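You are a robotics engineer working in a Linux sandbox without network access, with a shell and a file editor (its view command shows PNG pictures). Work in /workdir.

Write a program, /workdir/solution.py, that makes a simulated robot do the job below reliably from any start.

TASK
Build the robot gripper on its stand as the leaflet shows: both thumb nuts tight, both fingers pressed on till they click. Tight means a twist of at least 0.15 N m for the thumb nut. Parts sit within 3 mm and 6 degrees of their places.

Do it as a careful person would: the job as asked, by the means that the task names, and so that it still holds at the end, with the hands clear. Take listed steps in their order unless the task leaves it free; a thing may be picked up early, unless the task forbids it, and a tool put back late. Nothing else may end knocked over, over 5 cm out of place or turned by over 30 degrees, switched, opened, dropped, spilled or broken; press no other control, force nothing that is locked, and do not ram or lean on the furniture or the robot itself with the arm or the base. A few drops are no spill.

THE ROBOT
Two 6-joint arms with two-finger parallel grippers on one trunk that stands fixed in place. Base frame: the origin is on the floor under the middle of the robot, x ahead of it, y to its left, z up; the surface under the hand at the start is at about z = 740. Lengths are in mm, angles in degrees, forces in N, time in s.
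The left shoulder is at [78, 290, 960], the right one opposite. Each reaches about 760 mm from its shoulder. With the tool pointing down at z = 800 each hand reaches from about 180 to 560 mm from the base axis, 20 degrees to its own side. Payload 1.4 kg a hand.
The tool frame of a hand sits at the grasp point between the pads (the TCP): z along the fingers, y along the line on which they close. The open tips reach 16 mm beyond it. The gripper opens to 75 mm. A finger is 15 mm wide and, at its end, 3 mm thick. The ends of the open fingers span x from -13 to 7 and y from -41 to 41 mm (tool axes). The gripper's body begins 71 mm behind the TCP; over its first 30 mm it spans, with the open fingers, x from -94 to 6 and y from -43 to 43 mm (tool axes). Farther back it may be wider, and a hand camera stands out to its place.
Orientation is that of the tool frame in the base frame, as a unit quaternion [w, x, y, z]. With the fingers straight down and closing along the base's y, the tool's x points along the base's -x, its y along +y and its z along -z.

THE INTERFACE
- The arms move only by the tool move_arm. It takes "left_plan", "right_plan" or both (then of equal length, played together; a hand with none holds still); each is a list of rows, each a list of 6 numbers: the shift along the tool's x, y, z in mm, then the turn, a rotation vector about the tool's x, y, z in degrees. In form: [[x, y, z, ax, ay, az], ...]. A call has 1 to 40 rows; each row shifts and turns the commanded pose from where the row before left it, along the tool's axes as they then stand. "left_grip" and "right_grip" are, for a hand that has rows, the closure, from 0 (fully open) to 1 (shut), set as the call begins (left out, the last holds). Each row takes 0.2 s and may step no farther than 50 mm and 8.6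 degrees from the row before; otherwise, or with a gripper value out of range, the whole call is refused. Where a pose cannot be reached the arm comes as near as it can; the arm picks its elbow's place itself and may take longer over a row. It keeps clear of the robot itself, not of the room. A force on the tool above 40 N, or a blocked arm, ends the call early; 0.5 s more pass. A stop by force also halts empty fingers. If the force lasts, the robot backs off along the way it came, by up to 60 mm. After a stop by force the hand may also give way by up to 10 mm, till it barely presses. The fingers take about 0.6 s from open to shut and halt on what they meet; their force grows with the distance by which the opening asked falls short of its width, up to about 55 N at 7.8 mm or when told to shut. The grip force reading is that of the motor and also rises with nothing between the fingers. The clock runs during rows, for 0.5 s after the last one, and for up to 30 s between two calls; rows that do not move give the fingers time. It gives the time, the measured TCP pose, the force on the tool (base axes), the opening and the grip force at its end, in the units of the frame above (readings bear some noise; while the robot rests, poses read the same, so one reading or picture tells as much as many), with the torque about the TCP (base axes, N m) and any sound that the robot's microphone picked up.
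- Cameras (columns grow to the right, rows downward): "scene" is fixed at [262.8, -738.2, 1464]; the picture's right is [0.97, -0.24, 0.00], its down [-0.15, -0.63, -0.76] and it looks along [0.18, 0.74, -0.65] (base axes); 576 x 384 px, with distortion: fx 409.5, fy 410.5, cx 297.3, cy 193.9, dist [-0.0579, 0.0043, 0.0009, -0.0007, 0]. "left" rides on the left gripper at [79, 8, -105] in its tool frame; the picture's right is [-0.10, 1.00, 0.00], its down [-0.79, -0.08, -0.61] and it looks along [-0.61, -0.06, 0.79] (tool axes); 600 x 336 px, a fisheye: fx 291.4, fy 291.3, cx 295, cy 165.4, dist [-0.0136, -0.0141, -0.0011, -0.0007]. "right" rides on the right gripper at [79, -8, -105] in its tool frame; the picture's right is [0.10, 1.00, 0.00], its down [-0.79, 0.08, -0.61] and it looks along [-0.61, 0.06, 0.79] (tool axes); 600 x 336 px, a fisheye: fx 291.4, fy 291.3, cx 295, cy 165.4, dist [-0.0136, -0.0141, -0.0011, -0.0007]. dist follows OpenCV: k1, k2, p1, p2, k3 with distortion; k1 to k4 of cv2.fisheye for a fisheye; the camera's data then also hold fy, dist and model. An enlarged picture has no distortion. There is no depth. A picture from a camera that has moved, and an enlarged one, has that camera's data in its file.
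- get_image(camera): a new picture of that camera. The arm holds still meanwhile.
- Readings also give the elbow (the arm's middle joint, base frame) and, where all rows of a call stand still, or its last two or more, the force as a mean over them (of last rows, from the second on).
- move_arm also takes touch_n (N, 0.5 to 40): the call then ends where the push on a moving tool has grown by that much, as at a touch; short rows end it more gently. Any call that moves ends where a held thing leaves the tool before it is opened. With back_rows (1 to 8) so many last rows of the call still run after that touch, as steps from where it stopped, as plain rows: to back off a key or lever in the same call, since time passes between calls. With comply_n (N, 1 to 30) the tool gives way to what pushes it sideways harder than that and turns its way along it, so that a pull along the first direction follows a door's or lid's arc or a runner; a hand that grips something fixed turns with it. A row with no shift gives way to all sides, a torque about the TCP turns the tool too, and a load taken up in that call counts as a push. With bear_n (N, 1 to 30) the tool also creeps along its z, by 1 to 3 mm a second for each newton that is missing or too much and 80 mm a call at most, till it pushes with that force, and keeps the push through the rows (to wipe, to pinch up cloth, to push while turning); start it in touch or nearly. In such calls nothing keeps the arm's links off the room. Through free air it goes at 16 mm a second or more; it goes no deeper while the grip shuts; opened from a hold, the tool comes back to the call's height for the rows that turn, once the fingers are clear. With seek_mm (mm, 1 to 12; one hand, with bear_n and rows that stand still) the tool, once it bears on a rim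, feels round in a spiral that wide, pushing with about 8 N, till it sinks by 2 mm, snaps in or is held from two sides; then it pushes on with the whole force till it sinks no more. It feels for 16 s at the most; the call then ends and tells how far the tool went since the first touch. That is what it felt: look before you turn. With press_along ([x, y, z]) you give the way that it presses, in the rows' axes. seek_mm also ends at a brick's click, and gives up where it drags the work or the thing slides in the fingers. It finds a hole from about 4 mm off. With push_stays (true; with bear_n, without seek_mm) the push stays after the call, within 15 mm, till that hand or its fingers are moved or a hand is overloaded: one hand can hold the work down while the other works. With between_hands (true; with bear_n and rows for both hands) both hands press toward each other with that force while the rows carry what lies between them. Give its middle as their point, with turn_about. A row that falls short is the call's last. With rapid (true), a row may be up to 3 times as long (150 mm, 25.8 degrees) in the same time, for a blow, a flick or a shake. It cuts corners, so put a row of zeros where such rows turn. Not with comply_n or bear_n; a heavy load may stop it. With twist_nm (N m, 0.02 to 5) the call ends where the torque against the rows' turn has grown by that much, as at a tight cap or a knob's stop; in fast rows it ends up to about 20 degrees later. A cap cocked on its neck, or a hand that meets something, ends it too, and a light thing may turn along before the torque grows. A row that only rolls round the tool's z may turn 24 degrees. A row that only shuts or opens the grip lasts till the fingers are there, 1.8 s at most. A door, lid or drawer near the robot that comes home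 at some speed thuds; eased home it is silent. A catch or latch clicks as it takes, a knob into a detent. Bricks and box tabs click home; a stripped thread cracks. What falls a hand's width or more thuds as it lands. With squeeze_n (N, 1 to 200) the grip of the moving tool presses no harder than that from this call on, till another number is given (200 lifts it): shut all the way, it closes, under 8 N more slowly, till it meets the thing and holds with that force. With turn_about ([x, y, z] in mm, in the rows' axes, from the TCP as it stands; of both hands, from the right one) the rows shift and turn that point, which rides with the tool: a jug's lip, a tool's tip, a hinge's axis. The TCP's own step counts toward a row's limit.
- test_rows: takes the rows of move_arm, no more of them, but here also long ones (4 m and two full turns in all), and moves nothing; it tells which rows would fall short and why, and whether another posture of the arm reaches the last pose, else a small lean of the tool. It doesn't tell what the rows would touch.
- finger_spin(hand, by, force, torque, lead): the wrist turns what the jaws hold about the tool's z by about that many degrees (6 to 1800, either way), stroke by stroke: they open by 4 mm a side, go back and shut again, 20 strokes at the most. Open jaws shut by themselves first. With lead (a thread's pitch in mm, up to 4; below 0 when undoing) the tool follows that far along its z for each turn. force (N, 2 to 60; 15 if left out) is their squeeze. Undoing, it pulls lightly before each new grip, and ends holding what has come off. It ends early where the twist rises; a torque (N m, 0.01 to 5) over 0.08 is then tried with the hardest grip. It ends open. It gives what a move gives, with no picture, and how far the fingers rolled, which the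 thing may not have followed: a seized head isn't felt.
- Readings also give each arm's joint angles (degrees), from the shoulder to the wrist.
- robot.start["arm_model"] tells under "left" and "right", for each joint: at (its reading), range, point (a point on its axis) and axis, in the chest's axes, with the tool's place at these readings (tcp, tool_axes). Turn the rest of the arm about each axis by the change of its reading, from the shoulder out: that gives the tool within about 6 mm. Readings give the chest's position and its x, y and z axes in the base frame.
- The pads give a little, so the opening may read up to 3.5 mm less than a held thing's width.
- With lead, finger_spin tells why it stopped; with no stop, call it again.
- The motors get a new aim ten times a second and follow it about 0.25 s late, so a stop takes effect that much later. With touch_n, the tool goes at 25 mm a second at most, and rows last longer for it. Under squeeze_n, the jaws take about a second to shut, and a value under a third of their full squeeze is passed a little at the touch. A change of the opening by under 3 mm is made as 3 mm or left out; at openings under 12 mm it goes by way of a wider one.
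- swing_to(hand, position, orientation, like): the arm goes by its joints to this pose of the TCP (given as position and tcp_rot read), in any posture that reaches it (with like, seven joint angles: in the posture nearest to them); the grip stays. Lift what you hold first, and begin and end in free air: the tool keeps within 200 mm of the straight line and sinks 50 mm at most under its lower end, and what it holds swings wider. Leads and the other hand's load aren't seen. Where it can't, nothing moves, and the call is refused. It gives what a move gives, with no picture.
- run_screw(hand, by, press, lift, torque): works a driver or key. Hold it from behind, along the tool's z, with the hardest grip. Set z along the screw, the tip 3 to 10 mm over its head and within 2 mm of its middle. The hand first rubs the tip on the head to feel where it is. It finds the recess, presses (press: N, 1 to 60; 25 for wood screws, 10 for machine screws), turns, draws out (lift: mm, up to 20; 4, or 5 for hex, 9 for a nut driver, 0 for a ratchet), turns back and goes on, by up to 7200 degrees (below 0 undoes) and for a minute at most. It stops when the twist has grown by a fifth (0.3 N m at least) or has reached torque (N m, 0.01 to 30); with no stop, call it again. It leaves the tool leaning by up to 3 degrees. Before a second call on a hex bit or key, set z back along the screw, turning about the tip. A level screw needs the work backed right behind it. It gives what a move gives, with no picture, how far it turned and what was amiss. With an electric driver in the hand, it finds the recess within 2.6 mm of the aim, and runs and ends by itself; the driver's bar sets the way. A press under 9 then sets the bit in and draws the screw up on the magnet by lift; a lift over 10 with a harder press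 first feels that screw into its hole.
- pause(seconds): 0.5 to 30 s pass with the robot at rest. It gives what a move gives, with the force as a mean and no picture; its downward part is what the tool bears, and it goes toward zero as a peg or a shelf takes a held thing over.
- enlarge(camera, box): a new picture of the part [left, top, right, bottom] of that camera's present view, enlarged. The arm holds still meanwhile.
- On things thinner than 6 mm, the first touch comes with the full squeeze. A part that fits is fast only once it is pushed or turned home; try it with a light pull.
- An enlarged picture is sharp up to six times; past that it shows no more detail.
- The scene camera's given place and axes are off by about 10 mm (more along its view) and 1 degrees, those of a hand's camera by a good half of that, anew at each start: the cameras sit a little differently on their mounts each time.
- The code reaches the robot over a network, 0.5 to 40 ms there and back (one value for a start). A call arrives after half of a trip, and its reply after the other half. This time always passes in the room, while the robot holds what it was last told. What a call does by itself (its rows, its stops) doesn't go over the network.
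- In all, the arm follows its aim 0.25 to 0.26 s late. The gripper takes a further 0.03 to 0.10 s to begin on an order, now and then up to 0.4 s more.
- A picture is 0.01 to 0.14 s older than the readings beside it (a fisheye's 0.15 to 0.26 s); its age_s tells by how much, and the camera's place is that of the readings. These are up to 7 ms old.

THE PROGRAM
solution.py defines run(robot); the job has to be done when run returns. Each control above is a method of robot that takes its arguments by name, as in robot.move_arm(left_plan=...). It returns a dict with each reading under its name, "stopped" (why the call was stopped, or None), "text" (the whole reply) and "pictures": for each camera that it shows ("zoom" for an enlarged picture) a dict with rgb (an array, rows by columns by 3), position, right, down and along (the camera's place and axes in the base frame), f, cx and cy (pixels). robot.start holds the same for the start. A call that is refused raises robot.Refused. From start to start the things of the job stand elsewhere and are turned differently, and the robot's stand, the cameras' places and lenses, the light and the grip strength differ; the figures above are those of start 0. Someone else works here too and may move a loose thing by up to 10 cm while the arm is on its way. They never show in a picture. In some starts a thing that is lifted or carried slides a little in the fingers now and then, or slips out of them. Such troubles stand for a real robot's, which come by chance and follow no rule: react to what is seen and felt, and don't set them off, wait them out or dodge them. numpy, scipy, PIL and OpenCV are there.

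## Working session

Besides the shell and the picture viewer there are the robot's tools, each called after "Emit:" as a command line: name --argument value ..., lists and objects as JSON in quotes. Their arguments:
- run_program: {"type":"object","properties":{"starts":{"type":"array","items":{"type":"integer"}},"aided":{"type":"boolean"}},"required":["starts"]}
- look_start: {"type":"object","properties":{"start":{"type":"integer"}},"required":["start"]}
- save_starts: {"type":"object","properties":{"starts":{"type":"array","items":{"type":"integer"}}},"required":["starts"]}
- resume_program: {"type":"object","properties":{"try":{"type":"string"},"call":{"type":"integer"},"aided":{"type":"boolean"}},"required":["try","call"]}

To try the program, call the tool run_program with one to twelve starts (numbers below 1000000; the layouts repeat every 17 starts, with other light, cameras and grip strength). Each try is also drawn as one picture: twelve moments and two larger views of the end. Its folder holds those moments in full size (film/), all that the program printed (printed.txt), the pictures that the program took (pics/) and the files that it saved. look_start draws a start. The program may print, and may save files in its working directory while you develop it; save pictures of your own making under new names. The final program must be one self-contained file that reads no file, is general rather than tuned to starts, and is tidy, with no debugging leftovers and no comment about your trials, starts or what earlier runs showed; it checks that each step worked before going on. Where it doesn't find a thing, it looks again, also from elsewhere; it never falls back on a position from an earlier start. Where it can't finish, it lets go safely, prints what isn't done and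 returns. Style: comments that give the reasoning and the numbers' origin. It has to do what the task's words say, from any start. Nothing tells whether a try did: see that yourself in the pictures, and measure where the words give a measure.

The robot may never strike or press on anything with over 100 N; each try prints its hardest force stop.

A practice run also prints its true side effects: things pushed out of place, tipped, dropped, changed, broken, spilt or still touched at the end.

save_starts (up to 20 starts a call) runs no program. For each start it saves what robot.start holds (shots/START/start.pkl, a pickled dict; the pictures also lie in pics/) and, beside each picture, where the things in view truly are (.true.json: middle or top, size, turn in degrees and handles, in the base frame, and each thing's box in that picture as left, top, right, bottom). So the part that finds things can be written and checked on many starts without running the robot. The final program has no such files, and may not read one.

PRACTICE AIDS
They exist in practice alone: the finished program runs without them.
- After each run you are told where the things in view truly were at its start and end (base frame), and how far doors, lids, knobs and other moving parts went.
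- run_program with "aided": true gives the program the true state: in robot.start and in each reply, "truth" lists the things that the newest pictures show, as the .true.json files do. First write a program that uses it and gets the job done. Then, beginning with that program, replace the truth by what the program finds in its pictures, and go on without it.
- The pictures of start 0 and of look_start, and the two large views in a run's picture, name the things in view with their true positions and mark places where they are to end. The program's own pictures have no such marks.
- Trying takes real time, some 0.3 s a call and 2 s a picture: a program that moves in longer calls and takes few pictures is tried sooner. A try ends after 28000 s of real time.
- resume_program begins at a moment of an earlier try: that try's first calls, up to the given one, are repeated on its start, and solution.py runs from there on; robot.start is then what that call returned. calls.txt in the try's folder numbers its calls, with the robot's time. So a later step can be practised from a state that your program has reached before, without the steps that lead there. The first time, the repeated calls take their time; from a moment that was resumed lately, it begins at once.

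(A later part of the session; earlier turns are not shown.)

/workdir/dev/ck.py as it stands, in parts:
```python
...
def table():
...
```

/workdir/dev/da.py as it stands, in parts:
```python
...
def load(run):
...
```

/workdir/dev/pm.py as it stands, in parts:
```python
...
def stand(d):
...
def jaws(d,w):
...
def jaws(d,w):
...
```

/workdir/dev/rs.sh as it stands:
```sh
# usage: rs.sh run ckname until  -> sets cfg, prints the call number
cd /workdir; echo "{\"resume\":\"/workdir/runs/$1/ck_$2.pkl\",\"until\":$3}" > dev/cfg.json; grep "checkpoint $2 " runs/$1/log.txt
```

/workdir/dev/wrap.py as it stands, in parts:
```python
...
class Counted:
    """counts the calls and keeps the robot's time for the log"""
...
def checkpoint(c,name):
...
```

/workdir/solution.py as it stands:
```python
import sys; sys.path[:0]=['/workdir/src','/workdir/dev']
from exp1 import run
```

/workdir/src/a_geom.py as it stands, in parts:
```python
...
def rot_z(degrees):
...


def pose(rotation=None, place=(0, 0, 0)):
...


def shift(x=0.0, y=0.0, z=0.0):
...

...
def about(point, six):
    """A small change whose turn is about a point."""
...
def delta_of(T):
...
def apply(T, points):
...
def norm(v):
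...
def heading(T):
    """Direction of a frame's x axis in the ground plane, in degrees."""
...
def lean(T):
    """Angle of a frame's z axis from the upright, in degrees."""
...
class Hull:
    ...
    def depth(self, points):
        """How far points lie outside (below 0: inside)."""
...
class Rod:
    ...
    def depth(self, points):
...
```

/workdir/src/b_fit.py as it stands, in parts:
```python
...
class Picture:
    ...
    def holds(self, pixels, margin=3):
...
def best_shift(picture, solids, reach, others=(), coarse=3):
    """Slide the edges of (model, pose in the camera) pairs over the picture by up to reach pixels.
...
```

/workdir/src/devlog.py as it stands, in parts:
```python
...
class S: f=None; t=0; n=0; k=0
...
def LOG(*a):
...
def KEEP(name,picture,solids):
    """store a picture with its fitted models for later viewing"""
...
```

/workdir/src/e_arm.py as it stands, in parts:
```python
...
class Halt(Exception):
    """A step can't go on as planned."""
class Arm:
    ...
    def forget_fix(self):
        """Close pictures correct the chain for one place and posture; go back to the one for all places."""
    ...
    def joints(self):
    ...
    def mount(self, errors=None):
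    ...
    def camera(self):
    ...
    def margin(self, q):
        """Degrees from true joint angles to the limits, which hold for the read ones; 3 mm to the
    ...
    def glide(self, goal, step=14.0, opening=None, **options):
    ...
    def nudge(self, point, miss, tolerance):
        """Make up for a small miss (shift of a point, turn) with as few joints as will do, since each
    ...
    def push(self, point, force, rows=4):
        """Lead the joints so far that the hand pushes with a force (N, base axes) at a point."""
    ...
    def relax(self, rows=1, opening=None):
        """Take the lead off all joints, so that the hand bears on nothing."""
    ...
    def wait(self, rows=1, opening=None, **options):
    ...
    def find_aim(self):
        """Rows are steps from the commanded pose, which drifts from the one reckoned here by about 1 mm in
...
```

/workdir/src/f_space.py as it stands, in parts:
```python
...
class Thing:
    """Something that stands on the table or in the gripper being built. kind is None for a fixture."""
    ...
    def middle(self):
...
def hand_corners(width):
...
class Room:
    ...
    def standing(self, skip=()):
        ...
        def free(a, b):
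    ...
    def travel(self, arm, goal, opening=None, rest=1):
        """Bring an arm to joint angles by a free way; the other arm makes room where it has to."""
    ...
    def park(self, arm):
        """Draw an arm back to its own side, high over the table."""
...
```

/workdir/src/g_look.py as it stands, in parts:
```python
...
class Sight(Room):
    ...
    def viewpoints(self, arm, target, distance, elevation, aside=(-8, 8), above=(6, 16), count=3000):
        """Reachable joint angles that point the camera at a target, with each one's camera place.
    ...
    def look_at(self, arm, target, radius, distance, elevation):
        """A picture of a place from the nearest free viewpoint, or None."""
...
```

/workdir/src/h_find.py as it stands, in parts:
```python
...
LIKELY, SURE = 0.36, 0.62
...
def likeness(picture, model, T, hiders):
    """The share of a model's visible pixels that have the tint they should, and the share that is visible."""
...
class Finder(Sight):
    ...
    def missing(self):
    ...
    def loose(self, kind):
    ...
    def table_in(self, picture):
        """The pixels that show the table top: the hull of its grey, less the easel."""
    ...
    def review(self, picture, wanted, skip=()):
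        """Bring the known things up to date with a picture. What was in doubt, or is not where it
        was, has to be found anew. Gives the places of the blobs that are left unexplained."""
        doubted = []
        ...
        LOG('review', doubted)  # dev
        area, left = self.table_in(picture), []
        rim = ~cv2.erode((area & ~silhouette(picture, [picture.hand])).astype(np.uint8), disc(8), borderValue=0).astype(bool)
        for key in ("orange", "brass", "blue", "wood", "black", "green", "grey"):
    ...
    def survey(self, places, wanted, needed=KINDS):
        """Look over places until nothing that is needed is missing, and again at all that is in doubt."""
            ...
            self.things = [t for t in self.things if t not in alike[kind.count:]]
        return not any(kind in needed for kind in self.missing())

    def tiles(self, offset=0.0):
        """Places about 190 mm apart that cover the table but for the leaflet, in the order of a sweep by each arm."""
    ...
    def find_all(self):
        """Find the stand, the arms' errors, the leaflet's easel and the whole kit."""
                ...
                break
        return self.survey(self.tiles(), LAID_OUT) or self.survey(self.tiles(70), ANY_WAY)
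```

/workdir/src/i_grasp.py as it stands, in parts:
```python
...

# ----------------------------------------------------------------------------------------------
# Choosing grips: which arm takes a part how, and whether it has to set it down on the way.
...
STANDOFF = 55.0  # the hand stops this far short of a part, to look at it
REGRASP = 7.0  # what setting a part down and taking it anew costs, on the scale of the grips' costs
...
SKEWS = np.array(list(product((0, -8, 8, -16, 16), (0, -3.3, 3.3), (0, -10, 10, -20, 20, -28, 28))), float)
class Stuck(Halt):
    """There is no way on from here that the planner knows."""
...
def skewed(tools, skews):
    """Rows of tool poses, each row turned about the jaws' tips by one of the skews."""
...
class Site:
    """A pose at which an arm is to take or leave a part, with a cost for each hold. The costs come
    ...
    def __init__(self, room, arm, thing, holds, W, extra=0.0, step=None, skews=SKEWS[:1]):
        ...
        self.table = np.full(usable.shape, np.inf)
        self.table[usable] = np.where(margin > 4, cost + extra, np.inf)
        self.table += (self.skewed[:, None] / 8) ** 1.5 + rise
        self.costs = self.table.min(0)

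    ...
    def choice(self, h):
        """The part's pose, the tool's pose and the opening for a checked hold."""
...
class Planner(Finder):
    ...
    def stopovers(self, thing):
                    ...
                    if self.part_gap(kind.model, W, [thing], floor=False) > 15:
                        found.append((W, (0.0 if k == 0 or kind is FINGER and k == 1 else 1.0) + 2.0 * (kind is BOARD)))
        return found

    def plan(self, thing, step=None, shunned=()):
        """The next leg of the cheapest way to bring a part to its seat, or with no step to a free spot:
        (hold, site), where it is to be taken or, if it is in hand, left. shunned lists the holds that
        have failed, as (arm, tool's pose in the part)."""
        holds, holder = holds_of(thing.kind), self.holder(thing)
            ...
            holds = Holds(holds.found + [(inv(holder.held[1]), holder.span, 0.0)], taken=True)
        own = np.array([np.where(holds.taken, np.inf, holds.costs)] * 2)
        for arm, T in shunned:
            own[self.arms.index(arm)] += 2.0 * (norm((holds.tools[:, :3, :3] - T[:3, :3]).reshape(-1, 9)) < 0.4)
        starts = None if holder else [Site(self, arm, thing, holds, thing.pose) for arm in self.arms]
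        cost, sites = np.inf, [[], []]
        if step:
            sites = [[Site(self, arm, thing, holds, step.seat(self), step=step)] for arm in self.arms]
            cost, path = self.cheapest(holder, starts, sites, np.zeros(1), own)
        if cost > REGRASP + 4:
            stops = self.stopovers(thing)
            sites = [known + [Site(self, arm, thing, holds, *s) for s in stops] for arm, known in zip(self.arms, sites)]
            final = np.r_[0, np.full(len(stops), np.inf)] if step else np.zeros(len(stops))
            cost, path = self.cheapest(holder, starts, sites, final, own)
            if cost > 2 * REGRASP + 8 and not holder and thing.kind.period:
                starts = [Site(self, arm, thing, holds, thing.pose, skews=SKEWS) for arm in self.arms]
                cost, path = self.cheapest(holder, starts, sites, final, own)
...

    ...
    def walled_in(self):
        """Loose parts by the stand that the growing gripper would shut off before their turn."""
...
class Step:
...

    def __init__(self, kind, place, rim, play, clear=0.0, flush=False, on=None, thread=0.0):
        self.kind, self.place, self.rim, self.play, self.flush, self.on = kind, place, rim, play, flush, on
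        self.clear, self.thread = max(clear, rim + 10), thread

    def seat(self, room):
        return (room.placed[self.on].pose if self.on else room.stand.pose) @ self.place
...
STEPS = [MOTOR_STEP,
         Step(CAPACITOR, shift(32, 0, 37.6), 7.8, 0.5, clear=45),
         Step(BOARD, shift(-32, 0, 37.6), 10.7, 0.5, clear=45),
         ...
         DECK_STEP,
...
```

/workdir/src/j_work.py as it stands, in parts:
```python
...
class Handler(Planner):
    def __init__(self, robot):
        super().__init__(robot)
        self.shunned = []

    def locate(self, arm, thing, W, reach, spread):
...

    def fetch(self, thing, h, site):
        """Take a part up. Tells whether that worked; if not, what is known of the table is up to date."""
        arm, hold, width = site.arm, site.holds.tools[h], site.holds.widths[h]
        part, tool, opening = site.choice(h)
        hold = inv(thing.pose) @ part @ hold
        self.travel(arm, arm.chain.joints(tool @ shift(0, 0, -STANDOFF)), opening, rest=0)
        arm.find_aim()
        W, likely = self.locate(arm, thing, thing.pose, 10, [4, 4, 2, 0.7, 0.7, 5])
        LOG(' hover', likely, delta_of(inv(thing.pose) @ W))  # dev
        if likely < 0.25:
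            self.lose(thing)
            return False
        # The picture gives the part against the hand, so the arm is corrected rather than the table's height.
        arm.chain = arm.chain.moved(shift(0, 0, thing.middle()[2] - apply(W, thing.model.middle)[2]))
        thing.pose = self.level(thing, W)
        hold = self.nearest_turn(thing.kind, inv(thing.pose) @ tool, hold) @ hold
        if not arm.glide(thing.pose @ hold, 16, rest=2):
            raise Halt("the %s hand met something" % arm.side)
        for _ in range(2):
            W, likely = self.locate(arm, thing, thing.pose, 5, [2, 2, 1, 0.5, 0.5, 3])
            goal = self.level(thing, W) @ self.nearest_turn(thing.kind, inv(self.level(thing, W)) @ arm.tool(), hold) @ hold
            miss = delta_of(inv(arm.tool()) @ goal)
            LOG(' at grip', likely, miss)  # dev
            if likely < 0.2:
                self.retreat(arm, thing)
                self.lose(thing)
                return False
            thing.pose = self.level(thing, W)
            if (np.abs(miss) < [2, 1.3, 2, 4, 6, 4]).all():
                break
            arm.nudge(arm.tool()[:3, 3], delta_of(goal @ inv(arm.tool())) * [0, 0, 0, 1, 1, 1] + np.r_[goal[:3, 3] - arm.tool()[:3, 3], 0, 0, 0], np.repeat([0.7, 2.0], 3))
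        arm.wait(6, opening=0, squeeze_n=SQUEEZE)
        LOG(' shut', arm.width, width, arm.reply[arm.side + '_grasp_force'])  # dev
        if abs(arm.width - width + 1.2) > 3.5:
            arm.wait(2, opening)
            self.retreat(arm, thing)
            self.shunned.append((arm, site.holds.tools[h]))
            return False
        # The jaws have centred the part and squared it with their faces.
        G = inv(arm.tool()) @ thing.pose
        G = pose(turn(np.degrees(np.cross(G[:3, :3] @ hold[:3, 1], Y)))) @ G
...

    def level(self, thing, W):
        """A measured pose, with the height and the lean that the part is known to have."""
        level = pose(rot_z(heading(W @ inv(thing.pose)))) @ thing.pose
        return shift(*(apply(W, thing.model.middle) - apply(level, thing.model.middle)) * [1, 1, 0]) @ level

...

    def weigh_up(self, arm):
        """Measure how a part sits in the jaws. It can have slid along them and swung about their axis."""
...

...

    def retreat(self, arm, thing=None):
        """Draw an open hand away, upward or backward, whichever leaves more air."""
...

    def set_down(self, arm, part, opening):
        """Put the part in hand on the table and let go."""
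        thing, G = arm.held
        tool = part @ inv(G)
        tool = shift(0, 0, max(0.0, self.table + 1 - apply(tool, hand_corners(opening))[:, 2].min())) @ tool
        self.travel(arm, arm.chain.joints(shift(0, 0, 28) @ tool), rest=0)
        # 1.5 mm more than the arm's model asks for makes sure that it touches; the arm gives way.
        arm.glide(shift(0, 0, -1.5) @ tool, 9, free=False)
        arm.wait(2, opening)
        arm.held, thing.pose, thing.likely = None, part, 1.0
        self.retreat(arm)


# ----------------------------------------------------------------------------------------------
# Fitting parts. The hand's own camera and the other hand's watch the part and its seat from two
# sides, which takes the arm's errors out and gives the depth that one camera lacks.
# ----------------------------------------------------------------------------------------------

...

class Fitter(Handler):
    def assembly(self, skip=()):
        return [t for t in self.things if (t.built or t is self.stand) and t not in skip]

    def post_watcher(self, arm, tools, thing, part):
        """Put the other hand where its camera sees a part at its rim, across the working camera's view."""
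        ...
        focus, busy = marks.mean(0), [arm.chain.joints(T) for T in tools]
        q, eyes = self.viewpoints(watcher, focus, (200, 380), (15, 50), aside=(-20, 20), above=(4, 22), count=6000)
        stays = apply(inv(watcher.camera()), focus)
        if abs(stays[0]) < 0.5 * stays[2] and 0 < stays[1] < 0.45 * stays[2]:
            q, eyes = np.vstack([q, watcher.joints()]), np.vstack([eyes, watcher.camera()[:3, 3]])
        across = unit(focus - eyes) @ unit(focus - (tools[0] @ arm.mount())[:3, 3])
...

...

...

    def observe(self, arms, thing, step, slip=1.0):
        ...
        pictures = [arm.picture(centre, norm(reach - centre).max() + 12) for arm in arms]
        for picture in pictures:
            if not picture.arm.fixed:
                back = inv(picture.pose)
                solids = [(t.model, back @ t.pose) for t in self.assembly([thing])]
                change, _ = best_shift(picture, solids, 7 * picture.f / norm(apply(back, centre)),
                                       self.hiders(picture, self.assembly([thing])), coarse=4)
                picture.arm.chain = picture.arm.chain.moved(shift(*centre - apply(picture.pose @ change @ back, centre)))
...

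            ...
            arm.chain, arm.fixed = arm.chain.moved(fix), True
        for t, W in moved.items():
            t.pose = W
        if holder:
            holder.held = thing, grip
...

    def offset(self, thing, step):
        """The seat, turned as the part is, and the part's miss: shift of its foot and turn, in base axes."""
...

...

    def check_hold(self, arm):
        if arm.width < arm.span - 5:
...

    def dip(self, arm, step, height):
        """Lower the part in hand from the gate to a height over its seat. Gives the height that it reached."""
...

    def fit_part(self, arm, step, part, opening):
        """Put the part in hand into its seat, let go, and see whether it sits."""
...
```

```bash
cd /workdir; python - <<'E'
p='src/j_work.py'; s=open(p).read()

# ---- Handler
s=s.replace('''        self.shunned = []
''','''        self.shunned = []  # grips that have failed in this step: (arm, tool's pose in the part, whether at the seat)
        self.last_seen = None  # where a part went missing
''')
a=s.index("    def fetch("); b=s.index("    def level(")
s=s[:a]+'''    def fetch(self, thing, h, site):
        """Take a part up. It is looked at on the way down and again between the jaws, as it may have been moved."""
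        arm, true_hold, width = site.arm, site.holds.tools[h], site.holds.widths[h]
        part, tool, opening = site.choice(h)
        hold, closing = inv(thing.pose) @ tool, (inv(thing.pose) @ part @ true_hold)[:3, 1]
        self.travel(arm, arm.chain.joints(tool @ shift(0, 0, -STANDOFF)), opening, rest=0)
        arm.find_aim()
        W, likely = self.locate(arm, thing, thing.pose, 10, [4, 4, 2, 0.7, 0.7, 5])
        LOG(' hover', likely, delta_of(inv(thing.pose) @ W))  # dev
        if likely < 0.22:
            self.lose(thing, "the %s is not where it was")
        # The picture gives the part against the hand, so the arm is corrected rather than the table's height.
        arm.chain = arm.chain.moved(shift(0, 0, thing.middle()[2] - apply(W, thing.model.middle)[2]))
        thing.pose = self.level(thing, W)
        arm.glide(thing.pose @ hold, 16, rest=2)
        for attempt in range(3):
            if arm.lost_aim:
                raise Halt("the %s hand met something" % arm.side)
            W, likely = self.locate(arm, thing, thing.pose, 5, [2, 2, 1, 0.5, 0.5, 3])
            if likely < 0.17:
                self.lose(thing, "the %s is not where it was")
            thing.pose = self.level(thing, W)
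            now, goal = arm.tool(), thing.pose @ hold
            miss = delta_of(inv(now) @ goal)
            LOG(' at grip', likely, miss)  # dev
            if attempt == 2 or (np.abs(miss) < [2, 1.3, 2, 4, 6, 4]).all():
                break
            arm.nudge(now[:3, 3], (miss.reshape(2, 3) @ now[:3, :3].T).ravel(), np.repeat([0.7, 2.0], 3))
        arm.wait(6, opening=0, squeeze_n=SQUEEZE)
        LOG(' shut', arm.width, width, arm.reply[arm.side + '_grasp_force'])  # dev
        if abs(arm.width - width + 1.2) > 3.5:
            arm.wait(2, opening)
            raise Halt("the %s hand missed the %s" % (arm.side, thing.kind.name))
        # The jaws have centred the part, and squared it with their faces unless friction has kept it askew.
        askew = inv(arm.tool()) @ thing.pose
        square = about(PINCH, np.r_[0, 0, 0, np.degrees(np.cross(askew[:3, :3] @ closing, Y))]) @ askew
        square, askew = (shift(0, -apply(G @ hold, PINCH)[1], 0) @ G for G in (square, askew))
        arm.held, arm.span = (thing, square), width
        self.lift(arm, 28)
        arm.forget_fix()
        self.weigh_up(arm, [askew] if site.skewed[site.checked[h][0]] else [])

    def lift(self, arm, height):
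        """Raise a hand straight up, as far toward a height as it can go."""
        for up in np.linspace(height, 0, 5)[:-1]:
            if arm.margin(arm.chain.joints(shift(0, 0, up) @ arm.tool())) > 1:
                return arm.glide(shift(0, 0, up) @ arm.tool(), 9, rest=2)

'''+s[b:]
s=s.replace('''        """A measured pose, with the height and the lean that the part is known to have."""
        level = pose(rot_z(heading(W @ inv(thing.pose)))) @ thing.pose
''','''        """A measured pose, with the height and the lean that the part is known to have. A round part
        that stands upright keeps its heading, too."""
        round_one = not thing.kind.period and abs(thing.pose[2, 2]) > 0.9
        level = pose(rot_z(0 if round_one else heading(W @ inv(thing.pose)))) @ thing.pose
''')
a=s.index("    def weigh_up("); b=s.index("    def retreat(")
s=s[:a]+'''    def weigh_up(self, arm, others=()):
        """Measure how a part sits in the jaws. It can have slid along them and swung about their axis."""
        self.check_hold(arm)
        thing, G = arm.held
        model = thing.model
        picture = arm.picture(apply(arm.tool() @ G, model.middle), model.radius + 14)
        hiders, eye = self.hiders(picture, [thing]), inv(arm.mount())
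        best = 0.0, G
        swung = [about(PINCH, [0, 0, 0, 0, swing, 0]) @ G for swing in range(-48, 49, 8)]
        for guesses, reach in (([G, *others], 3), (swung, 12)):
            slid = []
            for guess in guesses:
                T = eye @ guess
                change, score = best_shift(picture, [(model, T)], reach * picture.f / 140, hiders, coarse=4)
                moved = inv(eye)[:3, :3] @ (apply(change @ T, model.middle) - apply(T, model.middle))
                slid.append((score, shift(*moved * [1, 0, 1]) @ guess))
            for _, guess in sorted(slid, key=lambda s: -s[0])[:3]:
                result = fit([(picture, model, hiders)], lambda v: [eye @ about(PINCH, v) @ guess], [3, 0.8, 3, 2, 4, 2])
                found = about(PINCH, result.values) @ guess
                score = result.share * likeness(picture, model, eye @ found, hiders)[0] * (1 if reach == 3 else 0.85)
                best = max(best, (score, found), key=lambda b: b[0])
            if best[0] > 0.4:
                break
        LOG(' in hand', best[0], delta_of(shift(*-PINCH) @ best[1] @ inv(G) @ shift(*PINCH)), arm.width)  # dev
        KEEP('hand ' + thing.kind.name, picture, [(model, eye @ best[1])] + hiders)  # dev
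        if best[0] > 0.2:
            arm.held = thing, best[1]

    def check_hold(self, arm):
        """Jaws that have shut further than the part's width allows have lost it."""
        if arm.width < arm.span - min(5, 0.85 * arm.span):
            thing, G = arm.held
            thing.pose, arm.held = arm.tool() @ G, None
            self.lose(thing, "the %s slipped from the jaws")

    def lose(self, thing, why):
        """Take a part off the map; it has to be looked for before the work goes on."""
        self.things = [t for t in self.things if t is not thing]
        self.last_seen = thing.middle()
        raise Halt(why % thing.kind.name)

'''+s[b:]
s=s.replace("def retreat(self, arm, thing=None):","def retreat(self, arm):")
a=s.index("    def set_down("); b=s.index("# ------",a)
s=s[:a]+'''    def set_down(self, arm, part, opening):
        """Put the part in hand on the table and let go."""
        thing = arm.held[0]
        self.travel(arm, arm.chain.joints(shift(0, 0, 28) @ part @ inv(arm.held[1])), rest=0)
        self.weigh_up(arm)
        tool = part @ inv(arm.held[1])
        tool = shift(0, 0, max(0.0, self.table + 1 - apply(tool, hand_corners(opening))[:, 2].min())) @ tool
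        # 2 mm more than the arm's model asks for makes sure that it touches; the arm gives way.
        arm.glide(shift(0, 0, -2) @ tool, 9, free=False)
        self.check_hold(arm)
        arm.relax()
        arm.wait(2, opening)
        arm.held, thing.pose = None, part
        self.retreat(arm)


'''+s[b:]

# ---- Fitter
s=s.replace("q, eyes = self.viewpoints(watcher, focus, (200, 380), (15, 50), aside=(-20, 20), above=(4, 22), count=6000)","q, eyes = self.viewpoints(watcher, focus, (200, 460), (12, 50), aside=(-20, 20), above=(4, 22), count=8000)")
s=s.replace('''        for t, W in moved.items():
            t.pose = W
''','''        for picture in pictures:
            picture.pose = picture.arm.camera()
        self.pictures = pictures
        for t, W in moved.items():
            t.pose = W
''')
s=s.replace('''    def offset(self, thing, step):''','''    def best_guess(self, thing, guesses):
        """Of some poses of a part, the one that the newest pictures bear out best after a fit, and how well."""
        terms = [(picture, thing.model, self.hiders(picture, [thing])) for picture in self.pictures]
        found = []
        for W in guesses:
            seen = lambda v: [inv(picture.pose) @ about(apply(W, thing.model.middle), v) @ W for picture in self.pictures]
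            result = fit(terms, seen, [1.2, 1.2, 1.2, 2.5, 2.5, 2.5], (10, 5, 3))
            tinted = [likeness(picture, thing.model, T, hiders)[0] for (picture, _, hiders), T in zip(terms, seen(result.values))]
            score = np.dot(result.counts, np.multiply(result.shares, tinted)) / (sum(result.counts) + 10)
            found.append((self.pictures[0].pose @ seen(result.values)[0], score))
        LOG('  guesses', [f[1] for f in found])  # dev
        return max(enumerate(found), key=lambda f: f[1][1] * (1.15 if f[0] == 0 else 1))[1]

    def offset(self, thing, step):''')
a=s.index("    def check_hold(",s.index("class Fitter")); b=s.index("    def dip(")
s=s[:a]+s[b:]
a=s.index("    def fit_part(")
s=s[:a]+'''    def press(self, arm, cameras, step):
        """Push the part in hand home: a finger till it snaps, any other part till it is down."""
        thing, seat = arm.held[0], step.seat(self)
        point = apply(seat, step.socket)
        for force in (14, 20, 26, 32) if step.click else (6, 12, 20):
            if arm.snapped if step.click else self.offset(thing, step)[1][2] < 1.0:
                break
            arm.wait(1, squeeze_n=200)
            arm.push(point, -force * Z)
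            arm.relax(2)
            self.check_hold(arm)
            self.observe(cameras, thing, step)
            LOG('  pressed', force, arm.snapped, self.offset(thing, step)[1])  # dev
            if arm.lost_aim:
                arm.find_aim()

    def slide_back(self, arm, cameras, step):
        """A rack slides easily in its channel. Move it back to its place by the finger that is now fast on it."""
        rack, thing = self.placed[step.on], arm.held[0]
        for _ in range(4):
            along = self.stand.pose[:3, 0]
            miss = (rack.pose[:3, 3] - step.on.seat(self)[:3, 3]) @ along
            LOG('  rack off by', miss)  # dev
            if abs(miss) < 1.0:
                break
            before = arm.tool()
            arm.glide(shift(*-miss * along) @ before, 3, free=False)
            arm.relax()
            rack.pose = shift(*along * (along @ (arm.tool() - before)[:3, 3])) @ rack.pose
            self.observe(cameras, thing, step)

    def insert(self, arm, cameras, step):
        """Line the part in hand up and lower it, till it has passed its rim."""
        thing = arm.held[0]
        for _ in range(6):
            self.line_up(arm, cameras, step)
            drop = step.drop(inv(arm.held[1]), arm.span)
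            trial = max(drop - 2, step.rim - 10)
            height = self.dip(arm, step, trial)
            if height < trial + 3.5 and trial > drop - 2:
                self.dip(arm, step, drop - 2)
            self.observe(cameras, thing, step)
            height = self.offset(thing, step)[1][2]
            LOG(' down', self.offset(thing, step)[1])  # dev
            if height < max(drop + 1.5, step.rim - 4):
                return drop
            if arm.lost_aim:
                arm.find_aim()
            self.lift(arm, step.rim + GATE + 2 - height)
        self.lift(arm, 15)
        raise Halt("the %s won't go in" % thing.kind.name)

    def fit_part(self, arm, step, part, opening):
        """Put the part in hand into its seat, let go, and see whether it sits."""
        thing = arm.held[0]
        over = lambda height: shift(0, 0, height) @ part @ inv(arm.held[1])
        watch = lambda: self.post_watcher(arm, [over(step.rim + GATE), over(step.clear + 6)], thing, shift(0, 0, step.rim + GATE) @ part)
        watcher = watch()
        self.travel(arm, arm.chain.joints(over(step.clear + 6)), rest=0)
        cameras = [arm] + (watcher if watcher and self.sees(watcher[0], part[:3, 3]) else watch())
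        arm.find_aim()
        self.weigh_up(arm)
        self.observe([arm], thing, step, 1.5)
        arm.snapped = False
        if self.insert(arm, cameras, step) == 0:
            self.press(arm, cameras, step)
        if step.click:
            if not arm.snapped and not self.holds_fast(arm, cameras, step):
                raise Halt("the finger hasn't clicked")
            self.slide_back(arm, cameras, step)
        arm.relax()
        arm.wait(2, opening)
        seat, miss = self.offset(thing, step)
        arm.held, thing.pose = None, shift(*miss[:2], 0) @ seat
        self.retreat(arm)
        self.check_seat(cameras, thing, step, miss[2])

    def holds_fast(self, arm, cameras, step):
        """Try a light pull on the part in hand."""
        arm.push(apply(step.seat(self), step.socket), 4 * Z)
        arm.relax(2)
        self.observe(cameras, arm.held[0], step)
        return self.offset(arm.held[0], step)[1][2] < 0.8

    def check_seat(self, cameras, thing, step, height):
        """See whether a part that was let go at a height has got to its seat. If not, it counts as loose again."""
        self.observe(cameras, thing, step, 1.5)
        thing.pose, score = self.best_guess(thing, [shift(0, 0, up) @ thing.pose for up in np.arange(0, max(height, 0) + 1.5, 3)])
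        seat, miss = self.offset(thing, step)
        LOG('SEATED', thing.kind.name, miss, score)  # dev
        if score < 0.12:
            self.lose(thing, "the %s is not to be seen in its seat")
        # The task allows 3 mm and 6 degrees; two cameras measure to about 0.5 mm and 1 degree.
        if norm(miss[:3]) > (2.3 if len(cameras) > 1 else 3.5) or norm(miss[3:]) > 5:
            raise Halt("the %s doesn't sit right" % thing.kind.name)
        thing.built, self.placed[step] = True, thing
        thing.pose = shift(*miss[:2], 0) @ seat @ pose(rot_z(miss[5]))
'''
s=s.replace('''        stays = apply(inv(watcher.camera()), focus)
        if abs(stays[0]) < 0.5 * stays[2] and 0 < stays[1] < 0.45 * stays[2]:
''','''        if self.sees(watcher, focus):
''')
s=s.replace('''    def post_watcher(self''','''    def sees(self, arm, point):
        """Whether a point lies in the part of a camera's view that its jaws leave free."""
        x, y, z = apply(inv(arm.camera()), point)
        return abs(x) < 0.5 * z and 0 < y < 0.45 * z and z < 480

    def post_watcher(self''')
s=s.replace('''class Fitter(Handler):
''','''class Fitter(Handler):
    pictures = ()  # the newest ones of the assembly

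''')
open(p,'w').write(s)

p='src/i_grasp.py'; s=open(p).read()
s=s.replace('''        own = np.array([np.where(holds.taken, np.inf, holds.costs)] * 2)
        for arm, T in shunned:
            own[self.arms.index(arm)] += 2.0 * (norm((holds.tools[:, :3, :3] - T[:3, :3]).reshape(-1, 9)) < 0.4)
        starts = None if holder else [Site(self, arm, thing, holds, thing.pose) for arm in self.arms]
        cost, sites = np.inf, [[], []]
        if step:
            sites = [[Site(self, arm, thing, holds, step.seat(self), step=step)] for arm in self.arms]
''','''        own = np.array([np.where(holds.taken, np.inf, holds.costs)] * 2)

        def site(arm, W, at=None, **more):
            alike = [norm((holds.tools[:, :3, :3] - T[:3, :3]).reshape(-1, 9)) < 0.4
                     for one, T, seated in shunned if one is arm and seated == bool(at)]
            return Site(self, arm, thing, holds, W, (6.0 if at else 2.5) * sum(alike), at, **more)

        starts = None if holder else [site(arm, thing.pose) for arm in self.arms]
        cost, sites = np.inf, [[], []]
        if step:
            sites = [[site(arm, step.seat(self), step)] for arm in self.arms]
''')
s=s.replace("starts = [Site(self, arm, thing, holds, thing.pose, skews=SKEWS) for arm in self.arms]","starts = [site(arm, thing.pose, skews=SKEWS) for arm in self.arms]")
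s=s.replace("self.table[usable] = np.where(margin > 4, cost + extra, np.inf)","self.table[usable] = np.where(margin > 4, cost, np.inf)")
s=s.replace("self.table += (self.skewed[:, None] / 8) ** 1.5 + rise","self.table += (self.skewed[:, None] / 8) ** 1.5 + rise + extra")
s=s.replace("if cost > 2 * REGRASP + 8 and not holder and thing.kind.period:","if cost > 2 * REGRASP + 12 and not holder and (thing.kind.period or lean(thing.pose) > 20):")
s=s.replace('''        (hold, site), where it is to be taken or, if it is in hand, left. shunned lists the holds that
        have failed, as (arm, tool's pose in the part)."""''','''        (hold, site), where it is to be taken or, if it is in hand, left. Holds like the shunned ones cost more."""''')
s=s.replace("found.append((W, (0.0 if k == 0 or kind is FINGER and k == 1 else 1.0) + 2.0 * (kind is BOARD)))","cost = (k > (kind is FINGER)) + 2.0 * (kind is BOARD) + max(300 - spot[0], 0) / 40\n                        found.append((W, cost))")
s=s.replace('''    def __init__(self, kind, place, rim, play, clear=0.0, flush=False, on=None, thread=0.0):
        self.kind, self.place, self.rim, self.play, self.flush, self.on = kind, place, rim, play, flush, on
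        self.clear, self.thread = max(clear, rim + 10), thread
''','''    def __init__(self, kind, place, rim, play, clear=0.0, flush=False, on=None, thread=0.0):
        self.kind, self.place, self.rim, self.play, self.flush, self.on = kind, place, rim, play, flush, on
        self.clear, self.thread, self.click = max(clear, rim + 10), thread, kind is FINGER
        self.socket = np.array([0, -10.15 * self.click, 0])  # where the part is best pushed
''')
open(p,'w').write(s)

p='src/h_find.py'; s=open(p).read()
s=s.replace('''        area, left = self.table_in(picture), []
''','''        if not wanted:
            known = [t.model for t in self.things]
            wanted = [(kind, rests) for kind, rests in ANY_WAY
                      if all(known.count(model) < (member.count if member else 1) for member, model, _ in kind.members)]
        area, left = self.table_in(picture), []
''')
s=s.replace('''        was, has to be found anew. Gives the places of the blobs that are left unexplained."""''','''        was, has to be found anew. Gives the places of the blobs that are left unexplained. wanted: kinds
        with the ways they may lie, or None for whatever is missing, any way up."""''')
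s=s.replace('''        return not any(kind in needed for kind in self.missing())

    def tiles''','''        for thing in self.things:
            thing.likely = max(thing.likely, SURE)
        return not any(kind in needed for kind in self.missing())

    def tiles''')
s=s.replace("return self.survey(self.tiles(), LAID_OUT) or self.survey(self.tiles(70), ANY_WAY)","return self.survey(self.tiles(), LAID_OUT) or self.survey(self.tiles(70), None)")
open(p,'w').write(s)
E
cat > src/l_main.py <<'E'
from k_screw import *


# ----------------------------------------------------------------------------------------------
# The whole job: the steps in their order, and what to do when one of them goes wrong.
# ----------------------------------------------------------------------------------------------

class Builder(Screwer):
    def __init__(self, robot):
        super().__init__(robot)
        self.done = []

    def search(self, kind, step=None):
        """Look for a part: in its seat if it went missing there, then round its last place, then everywhere."""
        places, near = self.tiles(35), self.last_seen
        self.last_seen = None
        if near is not None:
            if step and norm((near - step.seat(self)[:3, 3])[:2]) < 40 + kind.model.radius and self.fell_in(step):
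                return
            spot = np.r_[near[:2], self.table]
            ring = [spot + rot_z(a) @ [130, 0, 0] for a in (0, 180, 90, 270)]
            places = [spot] + [p for p in ring if self.walls[1].depth(p + [0, 0, 5]) > 0 and p[0] > 180] + sorted(places, key=lambda p: norm(p - spot))
        if not self.survey(places, None, [kind]) and not self.survey(self.tiles(-25), None, [kind]):
            raise Stuck("the %s is nowhere to be seen" % kind.name)

    def fell_in(self, step):
        """Whether a part that went missing over its seat is to be seen in it or on its rim."""
        thing = Thing(step.kind, step.seat(self))
        cameras = self.watch_with_both(thing)
        self.things.append(thing)
        try:
            self.check_seat(cameras, thing, step, step.rim, 0.3)
        except Halt:
            pass
        self.last_seen = None
        return thing in self.things

    def watch_with_both(self, thing):
        """Point both cameras at a part of the assembly, from different sides."""
        first, second = sorted(self.arms, key=lambda arm: norm(thing.middle() - arm.chain.foot))
        if not self.look_at(first, thing.middle(), 60, (230, 330), (35, 60)):
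            raise Halt("no view of the %s" % thing.kind.name)
        return [first] + self.post_watcher(first, [first.tool()], thing, thing.pose)

    def recover(self):
        """Get both hands free, and know their places again."""
        for arm in self.arms:
            if arm.lost_aim:
                arm.find_aim()
            if arm.held:
                self.check_hold(arm)
            elif arm.opening < 1:
                arm.relax(opening=arm.width + 14)
            if self.gap(arm, arm.joints(), alone=True) < 10:
                self.lift(arm, 25) if arm.held else self.retreat(arm)
            arm.forget_fix()

    def leg(self, thing, step):
        """Take the next leg of a part's way; tells whether it has arrived. A grip that fails is shunned."""
        h, site = self.plan(thing, step, self.shunned)
        part, _, opening = site.choice(h)
        arm, carried = site.arm, site.arm.held is not None
        try:
            if not carried:
                self.fetch(thing, h, site)
            elif site.step:
                self.fit_part(arm, step, part, opening)
            else:
                self.set_down(arm, part, opening)
        except Halt:
            self.shunned.append((arm, site.holds.tools[h], bool(site.step)))
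            raise
        for hand in self.arms:
            hand.forget_fix()
        return carried and site.step is step

    def pick(self, kind, step):
        """The part in hand, or else the loose one of a kind that is nearest to the seat."""
        held = [arm.held[0] for arm in self.arms if arm.held]
        return (held + sorted(self.loose(kind), key=lambda t: norm(t.middle() - step.seat(self)[:3, 3])))[0]

    def bring(self, kind, step=None, thing=None):
        """Bring a part of a kind to its seat, or a given one to a free spot, whatever happens on the way."""
        self.shunned, trouble = [], None
        for _ in range(24):
            try:
                if trouble:
                    trouble = self.recover()
                if self.last_seen is not None or sum(t.kind is kind and not t.built for t in self.things) == 0:
                    self.search(kind, step)
                if step in self.placed or (not step and thing not in self.things):
                    return
                thing = self.pick(kind, step) if step else thing
                if self.leg(thing, step):
                    return
            except Stuck:
                if not (step and thing and self.make_room(thing)):
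                    raise
            except (Halt, self.robot.Refused) as halt:
                LOG('HALT', halt)  # dev
                trouble = halt
        raise Stuck(str(trouble or "the %s never got to its place" % kind.name))

    def make_room(self, thing):
        """Move the nearest loose neighbour of a part that no grip can get at."""
        near = [t for t in self.standing([thing]) if t.kind and not t.built and t.kind not in (BOARD, MAST, COVER)
                and norm(t.middle() - thing.middle()) < 130 + t.model.radius]
        if near and thing in self.standing():
            neighbour = min(near, key=lambda t: norm(t.middle() - thing.middle()) - t.model.radius)
            self.bring(neighbour.kind, thing=neighbour)
            return True
        return False

    def fasten(self, step):
        for attempt in range(4):
            try:
                return self.tighten(step)
            except (Halt, self.robot.Refused) as halt:
                LOG('HALT', halt)  # dev
                if attempt == 3:
                    raise
                self.recover()

    def set_aside(self):
        """Take loose parts away from the stand while they can still be reached."""
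        for thing in self.walled_in():
            try:
                self.bring(thing.kind, thing=thing)
            except Stuck:
                self.let_go()

    def build(self):
        for arm in self.arms:
            arm.find_aim()
        self.find_all()
        self.set_aside()
        for step in STEPS:
            self.bring(step.kind, step)
            if step.thread:
                self.fasten(step)
            self.done.append(step)

    def let_go(self):
        """Put a part that is still in hand on the table."""
        for arm in self.arms:
            for _ in range(3):
                try:
                    self.recover()
                    if arm.held:
                        self.leg(arm.held[0], None)
                except (Halt, self.robot.Refused):
                    continue

    def withdraw(self):
        """Leave everything standing, with both hands empty and far from it."""
        self.let_go()
        for arm in self.arms + self.arms[:1]:
            self.park(arm)


def run(robot):
    builder = Builder(robot)
    try:
        builder.build()
    except (Halt, robot.Refused) as halt:
        print("Stopped:", halt)
    finally:
        builder.withdraw()
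        left = [step.kind.name for step in STEPS if step not in builder.done]
        print("Not done: " + ", ".join(left) if left else "The gripper is built.")
E
python - <<'E'
p='/workdir/src/j_work.py'; s=open(p).read()
s=s.replace("def check_seat(self, cameras, thing, step, height):","def check_seat(self, cameras, thing, step, height, least=0.12):").replace("if score < 0.12:","if score < least:")
open(p,'w').write(s)
E
cat > dev/devrun.py <<'E'
from wrap import *
from l_main import *
import json
def snap(c):
    c.table=c.stand.pose[2,3]-FEET
    for t in c.things[1:]:
        rests=[shift(0,0,18)] if t.kind is COVER else [shift(0,0,5.7)] if t.kind in (BOARD,MAST) else t.kind.rests if t.kind else [np.eye(4)]
        r=max(rests,key=lambda r:r[2,:3]@t.pose[2,:3]); W=pose(rot_z(heading(t.pose@inv(r))))@r
        t.pose=shift(*(t.middle()-apply(W,t.model.middle))[:2],c.table)@W
def setup(robot):
    cfg=json.load(open('/workdir/dev/cfg.json'))
    r=Counted(robot)
    if cfg.get('resume'):
        S.n,c=ck.load(cfg['resume'],r)
        c.__class__=Builder
        for k,v in dict(placed={},shunned=[],last_seen=None).items(): c.__dict__.setdefault(k,v)
        c.__dict__.setdefault('done',list(c.placed))
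        for t in c.things: t.likely=max(t.likely,SURE)
        if 'found' in cfg['resume']: snap(c)
        for a in c.arms: a.__dict__.setdefault('snapped',False); a.__dict__.setdefault('fixed',False); a.__dict__.setdefault('span',0); a.__dict__.setdefault('kick',np.tile([0.12,0,0,-0.1,-0.05,0],(2,1)))
    else:
        c=Builder(r)
        for a in c.arms: a.find_aim()
        c.find_all(); checkpoint(c,'found')
    return c,cfg
def run(robot):
    c=None
    try:
        c,cfg=setup(robot)
        if not c.placed: c.set_aside(); checkpoint(c,'0')
        for k,step in enumerate(STEPS[:cfg['until']]):
            if step not in c.done:
                c.bring(step.kind,step)
                if step.thread: c.fasten(step)
                c.done.append(step)
                checkpoint(c,str(k+1))
        if cfg['until']>=17: c.final_check(); c.withdraw()
    except Exception: LOG(traceback.format_exc())
    print('done',len(c.done) if c else None)
E
python - <<'E'
p='/workdir/src/l_main.py'; s=open(p).read()
s=s.replace("    def let_go(self):","""    def final_check(self):
        pass

    def let_go(self):""")
open(p,'w').write(s)
E
sed -i 's/from exp1/from devrun/' solution.py; sh dev/rs.sh 037_start25 11 17; cd dev; python -c "import devrun"
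```

```text
 695 1052.8 checkpoint 11 cpu 13.13
```

Emit:
resume_program --try "037_start25" --call 695

```text
start 25: the program ran to its end; ended at 1936 s after 706 calls; force stops 0; side effects: none; picture: runs/039_start25/film.png
truly, at the start (base frame, mm): gear motor middle [534.0, -172.0, 769.0], turned -170.0 degrees; driver board middle [439.0, 147.0, 764.0], turned -88.0 degrees; capacitor middle [504.0, -28.0, 755.0], turned -115.0 degrees; gripper shell middle [441.0, 347.0, 763.0], turned -47.0 degrees; guide deck middle [308.0, 395.0, 748.0], turned -96.0 degrees; brass pinion middle [536.0, 126.0, 750.0], turned 58.0 degrees; slotted cover middle [602.0, -343.0, 761.0], turned -121.0 degrees; toothed rack middle [203.0, 375.0, 757.0], turned 107.0 degrees; finger pad middle [210.0, -438.0, 753.0], turned -43.0 degrees; toothed rack middle [386.0, 102.0, 757.0], turned -90.0 degrees; finger pad middle [427.0, -443.0, 753.0], turned 40.0 degrees; camera mast middle [441.0, 97.0, 776.0], turned -88.0 degrees; wrist camera middle [276.0, -363.0, 752.0], turned 160.0 degrees; thumb nut middle [266.0, -202.0, 749.0], turned -112.0 degrees; gripper finger middle [241.0, 4.0, 748.0], turned 53.0 degrees; thumb nut middle [444.0, -137.0, 749.0], turned -41.0 degrees
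truly, at the end (base frame, mm): gripper shell middle [415.0, -45.0, 799.0], turned -90.0 degrees; guide deck middle [414.0, -44.0, 830.0], turned 90.0 degrees; brass pinion middle [414.0, -45.0, 838.0], turned 39.0 degrees; slotted cover middle [415.0, -45.0, 842.0], turned -90.0 degrees; toothed rack middle [431.0, -61.0, 845.0], turned 90.0 degrees; finger pad middle [417.0, -6.0, 869.0], turned -98.0 degrees; toothed rack middle [398.0, -30.0, 845.0], turned -90.0 degrees; finger pad middle [363.0, -489.0, 753.0], turned 52.0 degrees; camera mast middle [441.0, 97.0, 776.0], turned -87.0 degrees; wrist camera middle [276.0, -363.0, 752.0], turned 160.0 degrees; thumb nut middle [425.0, -221.0, 749.0], turned -21.0 degrees; gripper finger middle [419.0, -66.0, 882.0], turned 90.0 degrees; thumb nut middle [415.0, 16.0, 853.0], turned 155.0 degrees; gripper finger middle [410.0, -25.0, 882.0], turned -89.0 degrees; board holder middle [440.0, 123.0, 749.0], turned -87.0 degrees; cover rest middle [602.0, -343.0, 749.0], turned -121.0 degrees
done 13
```

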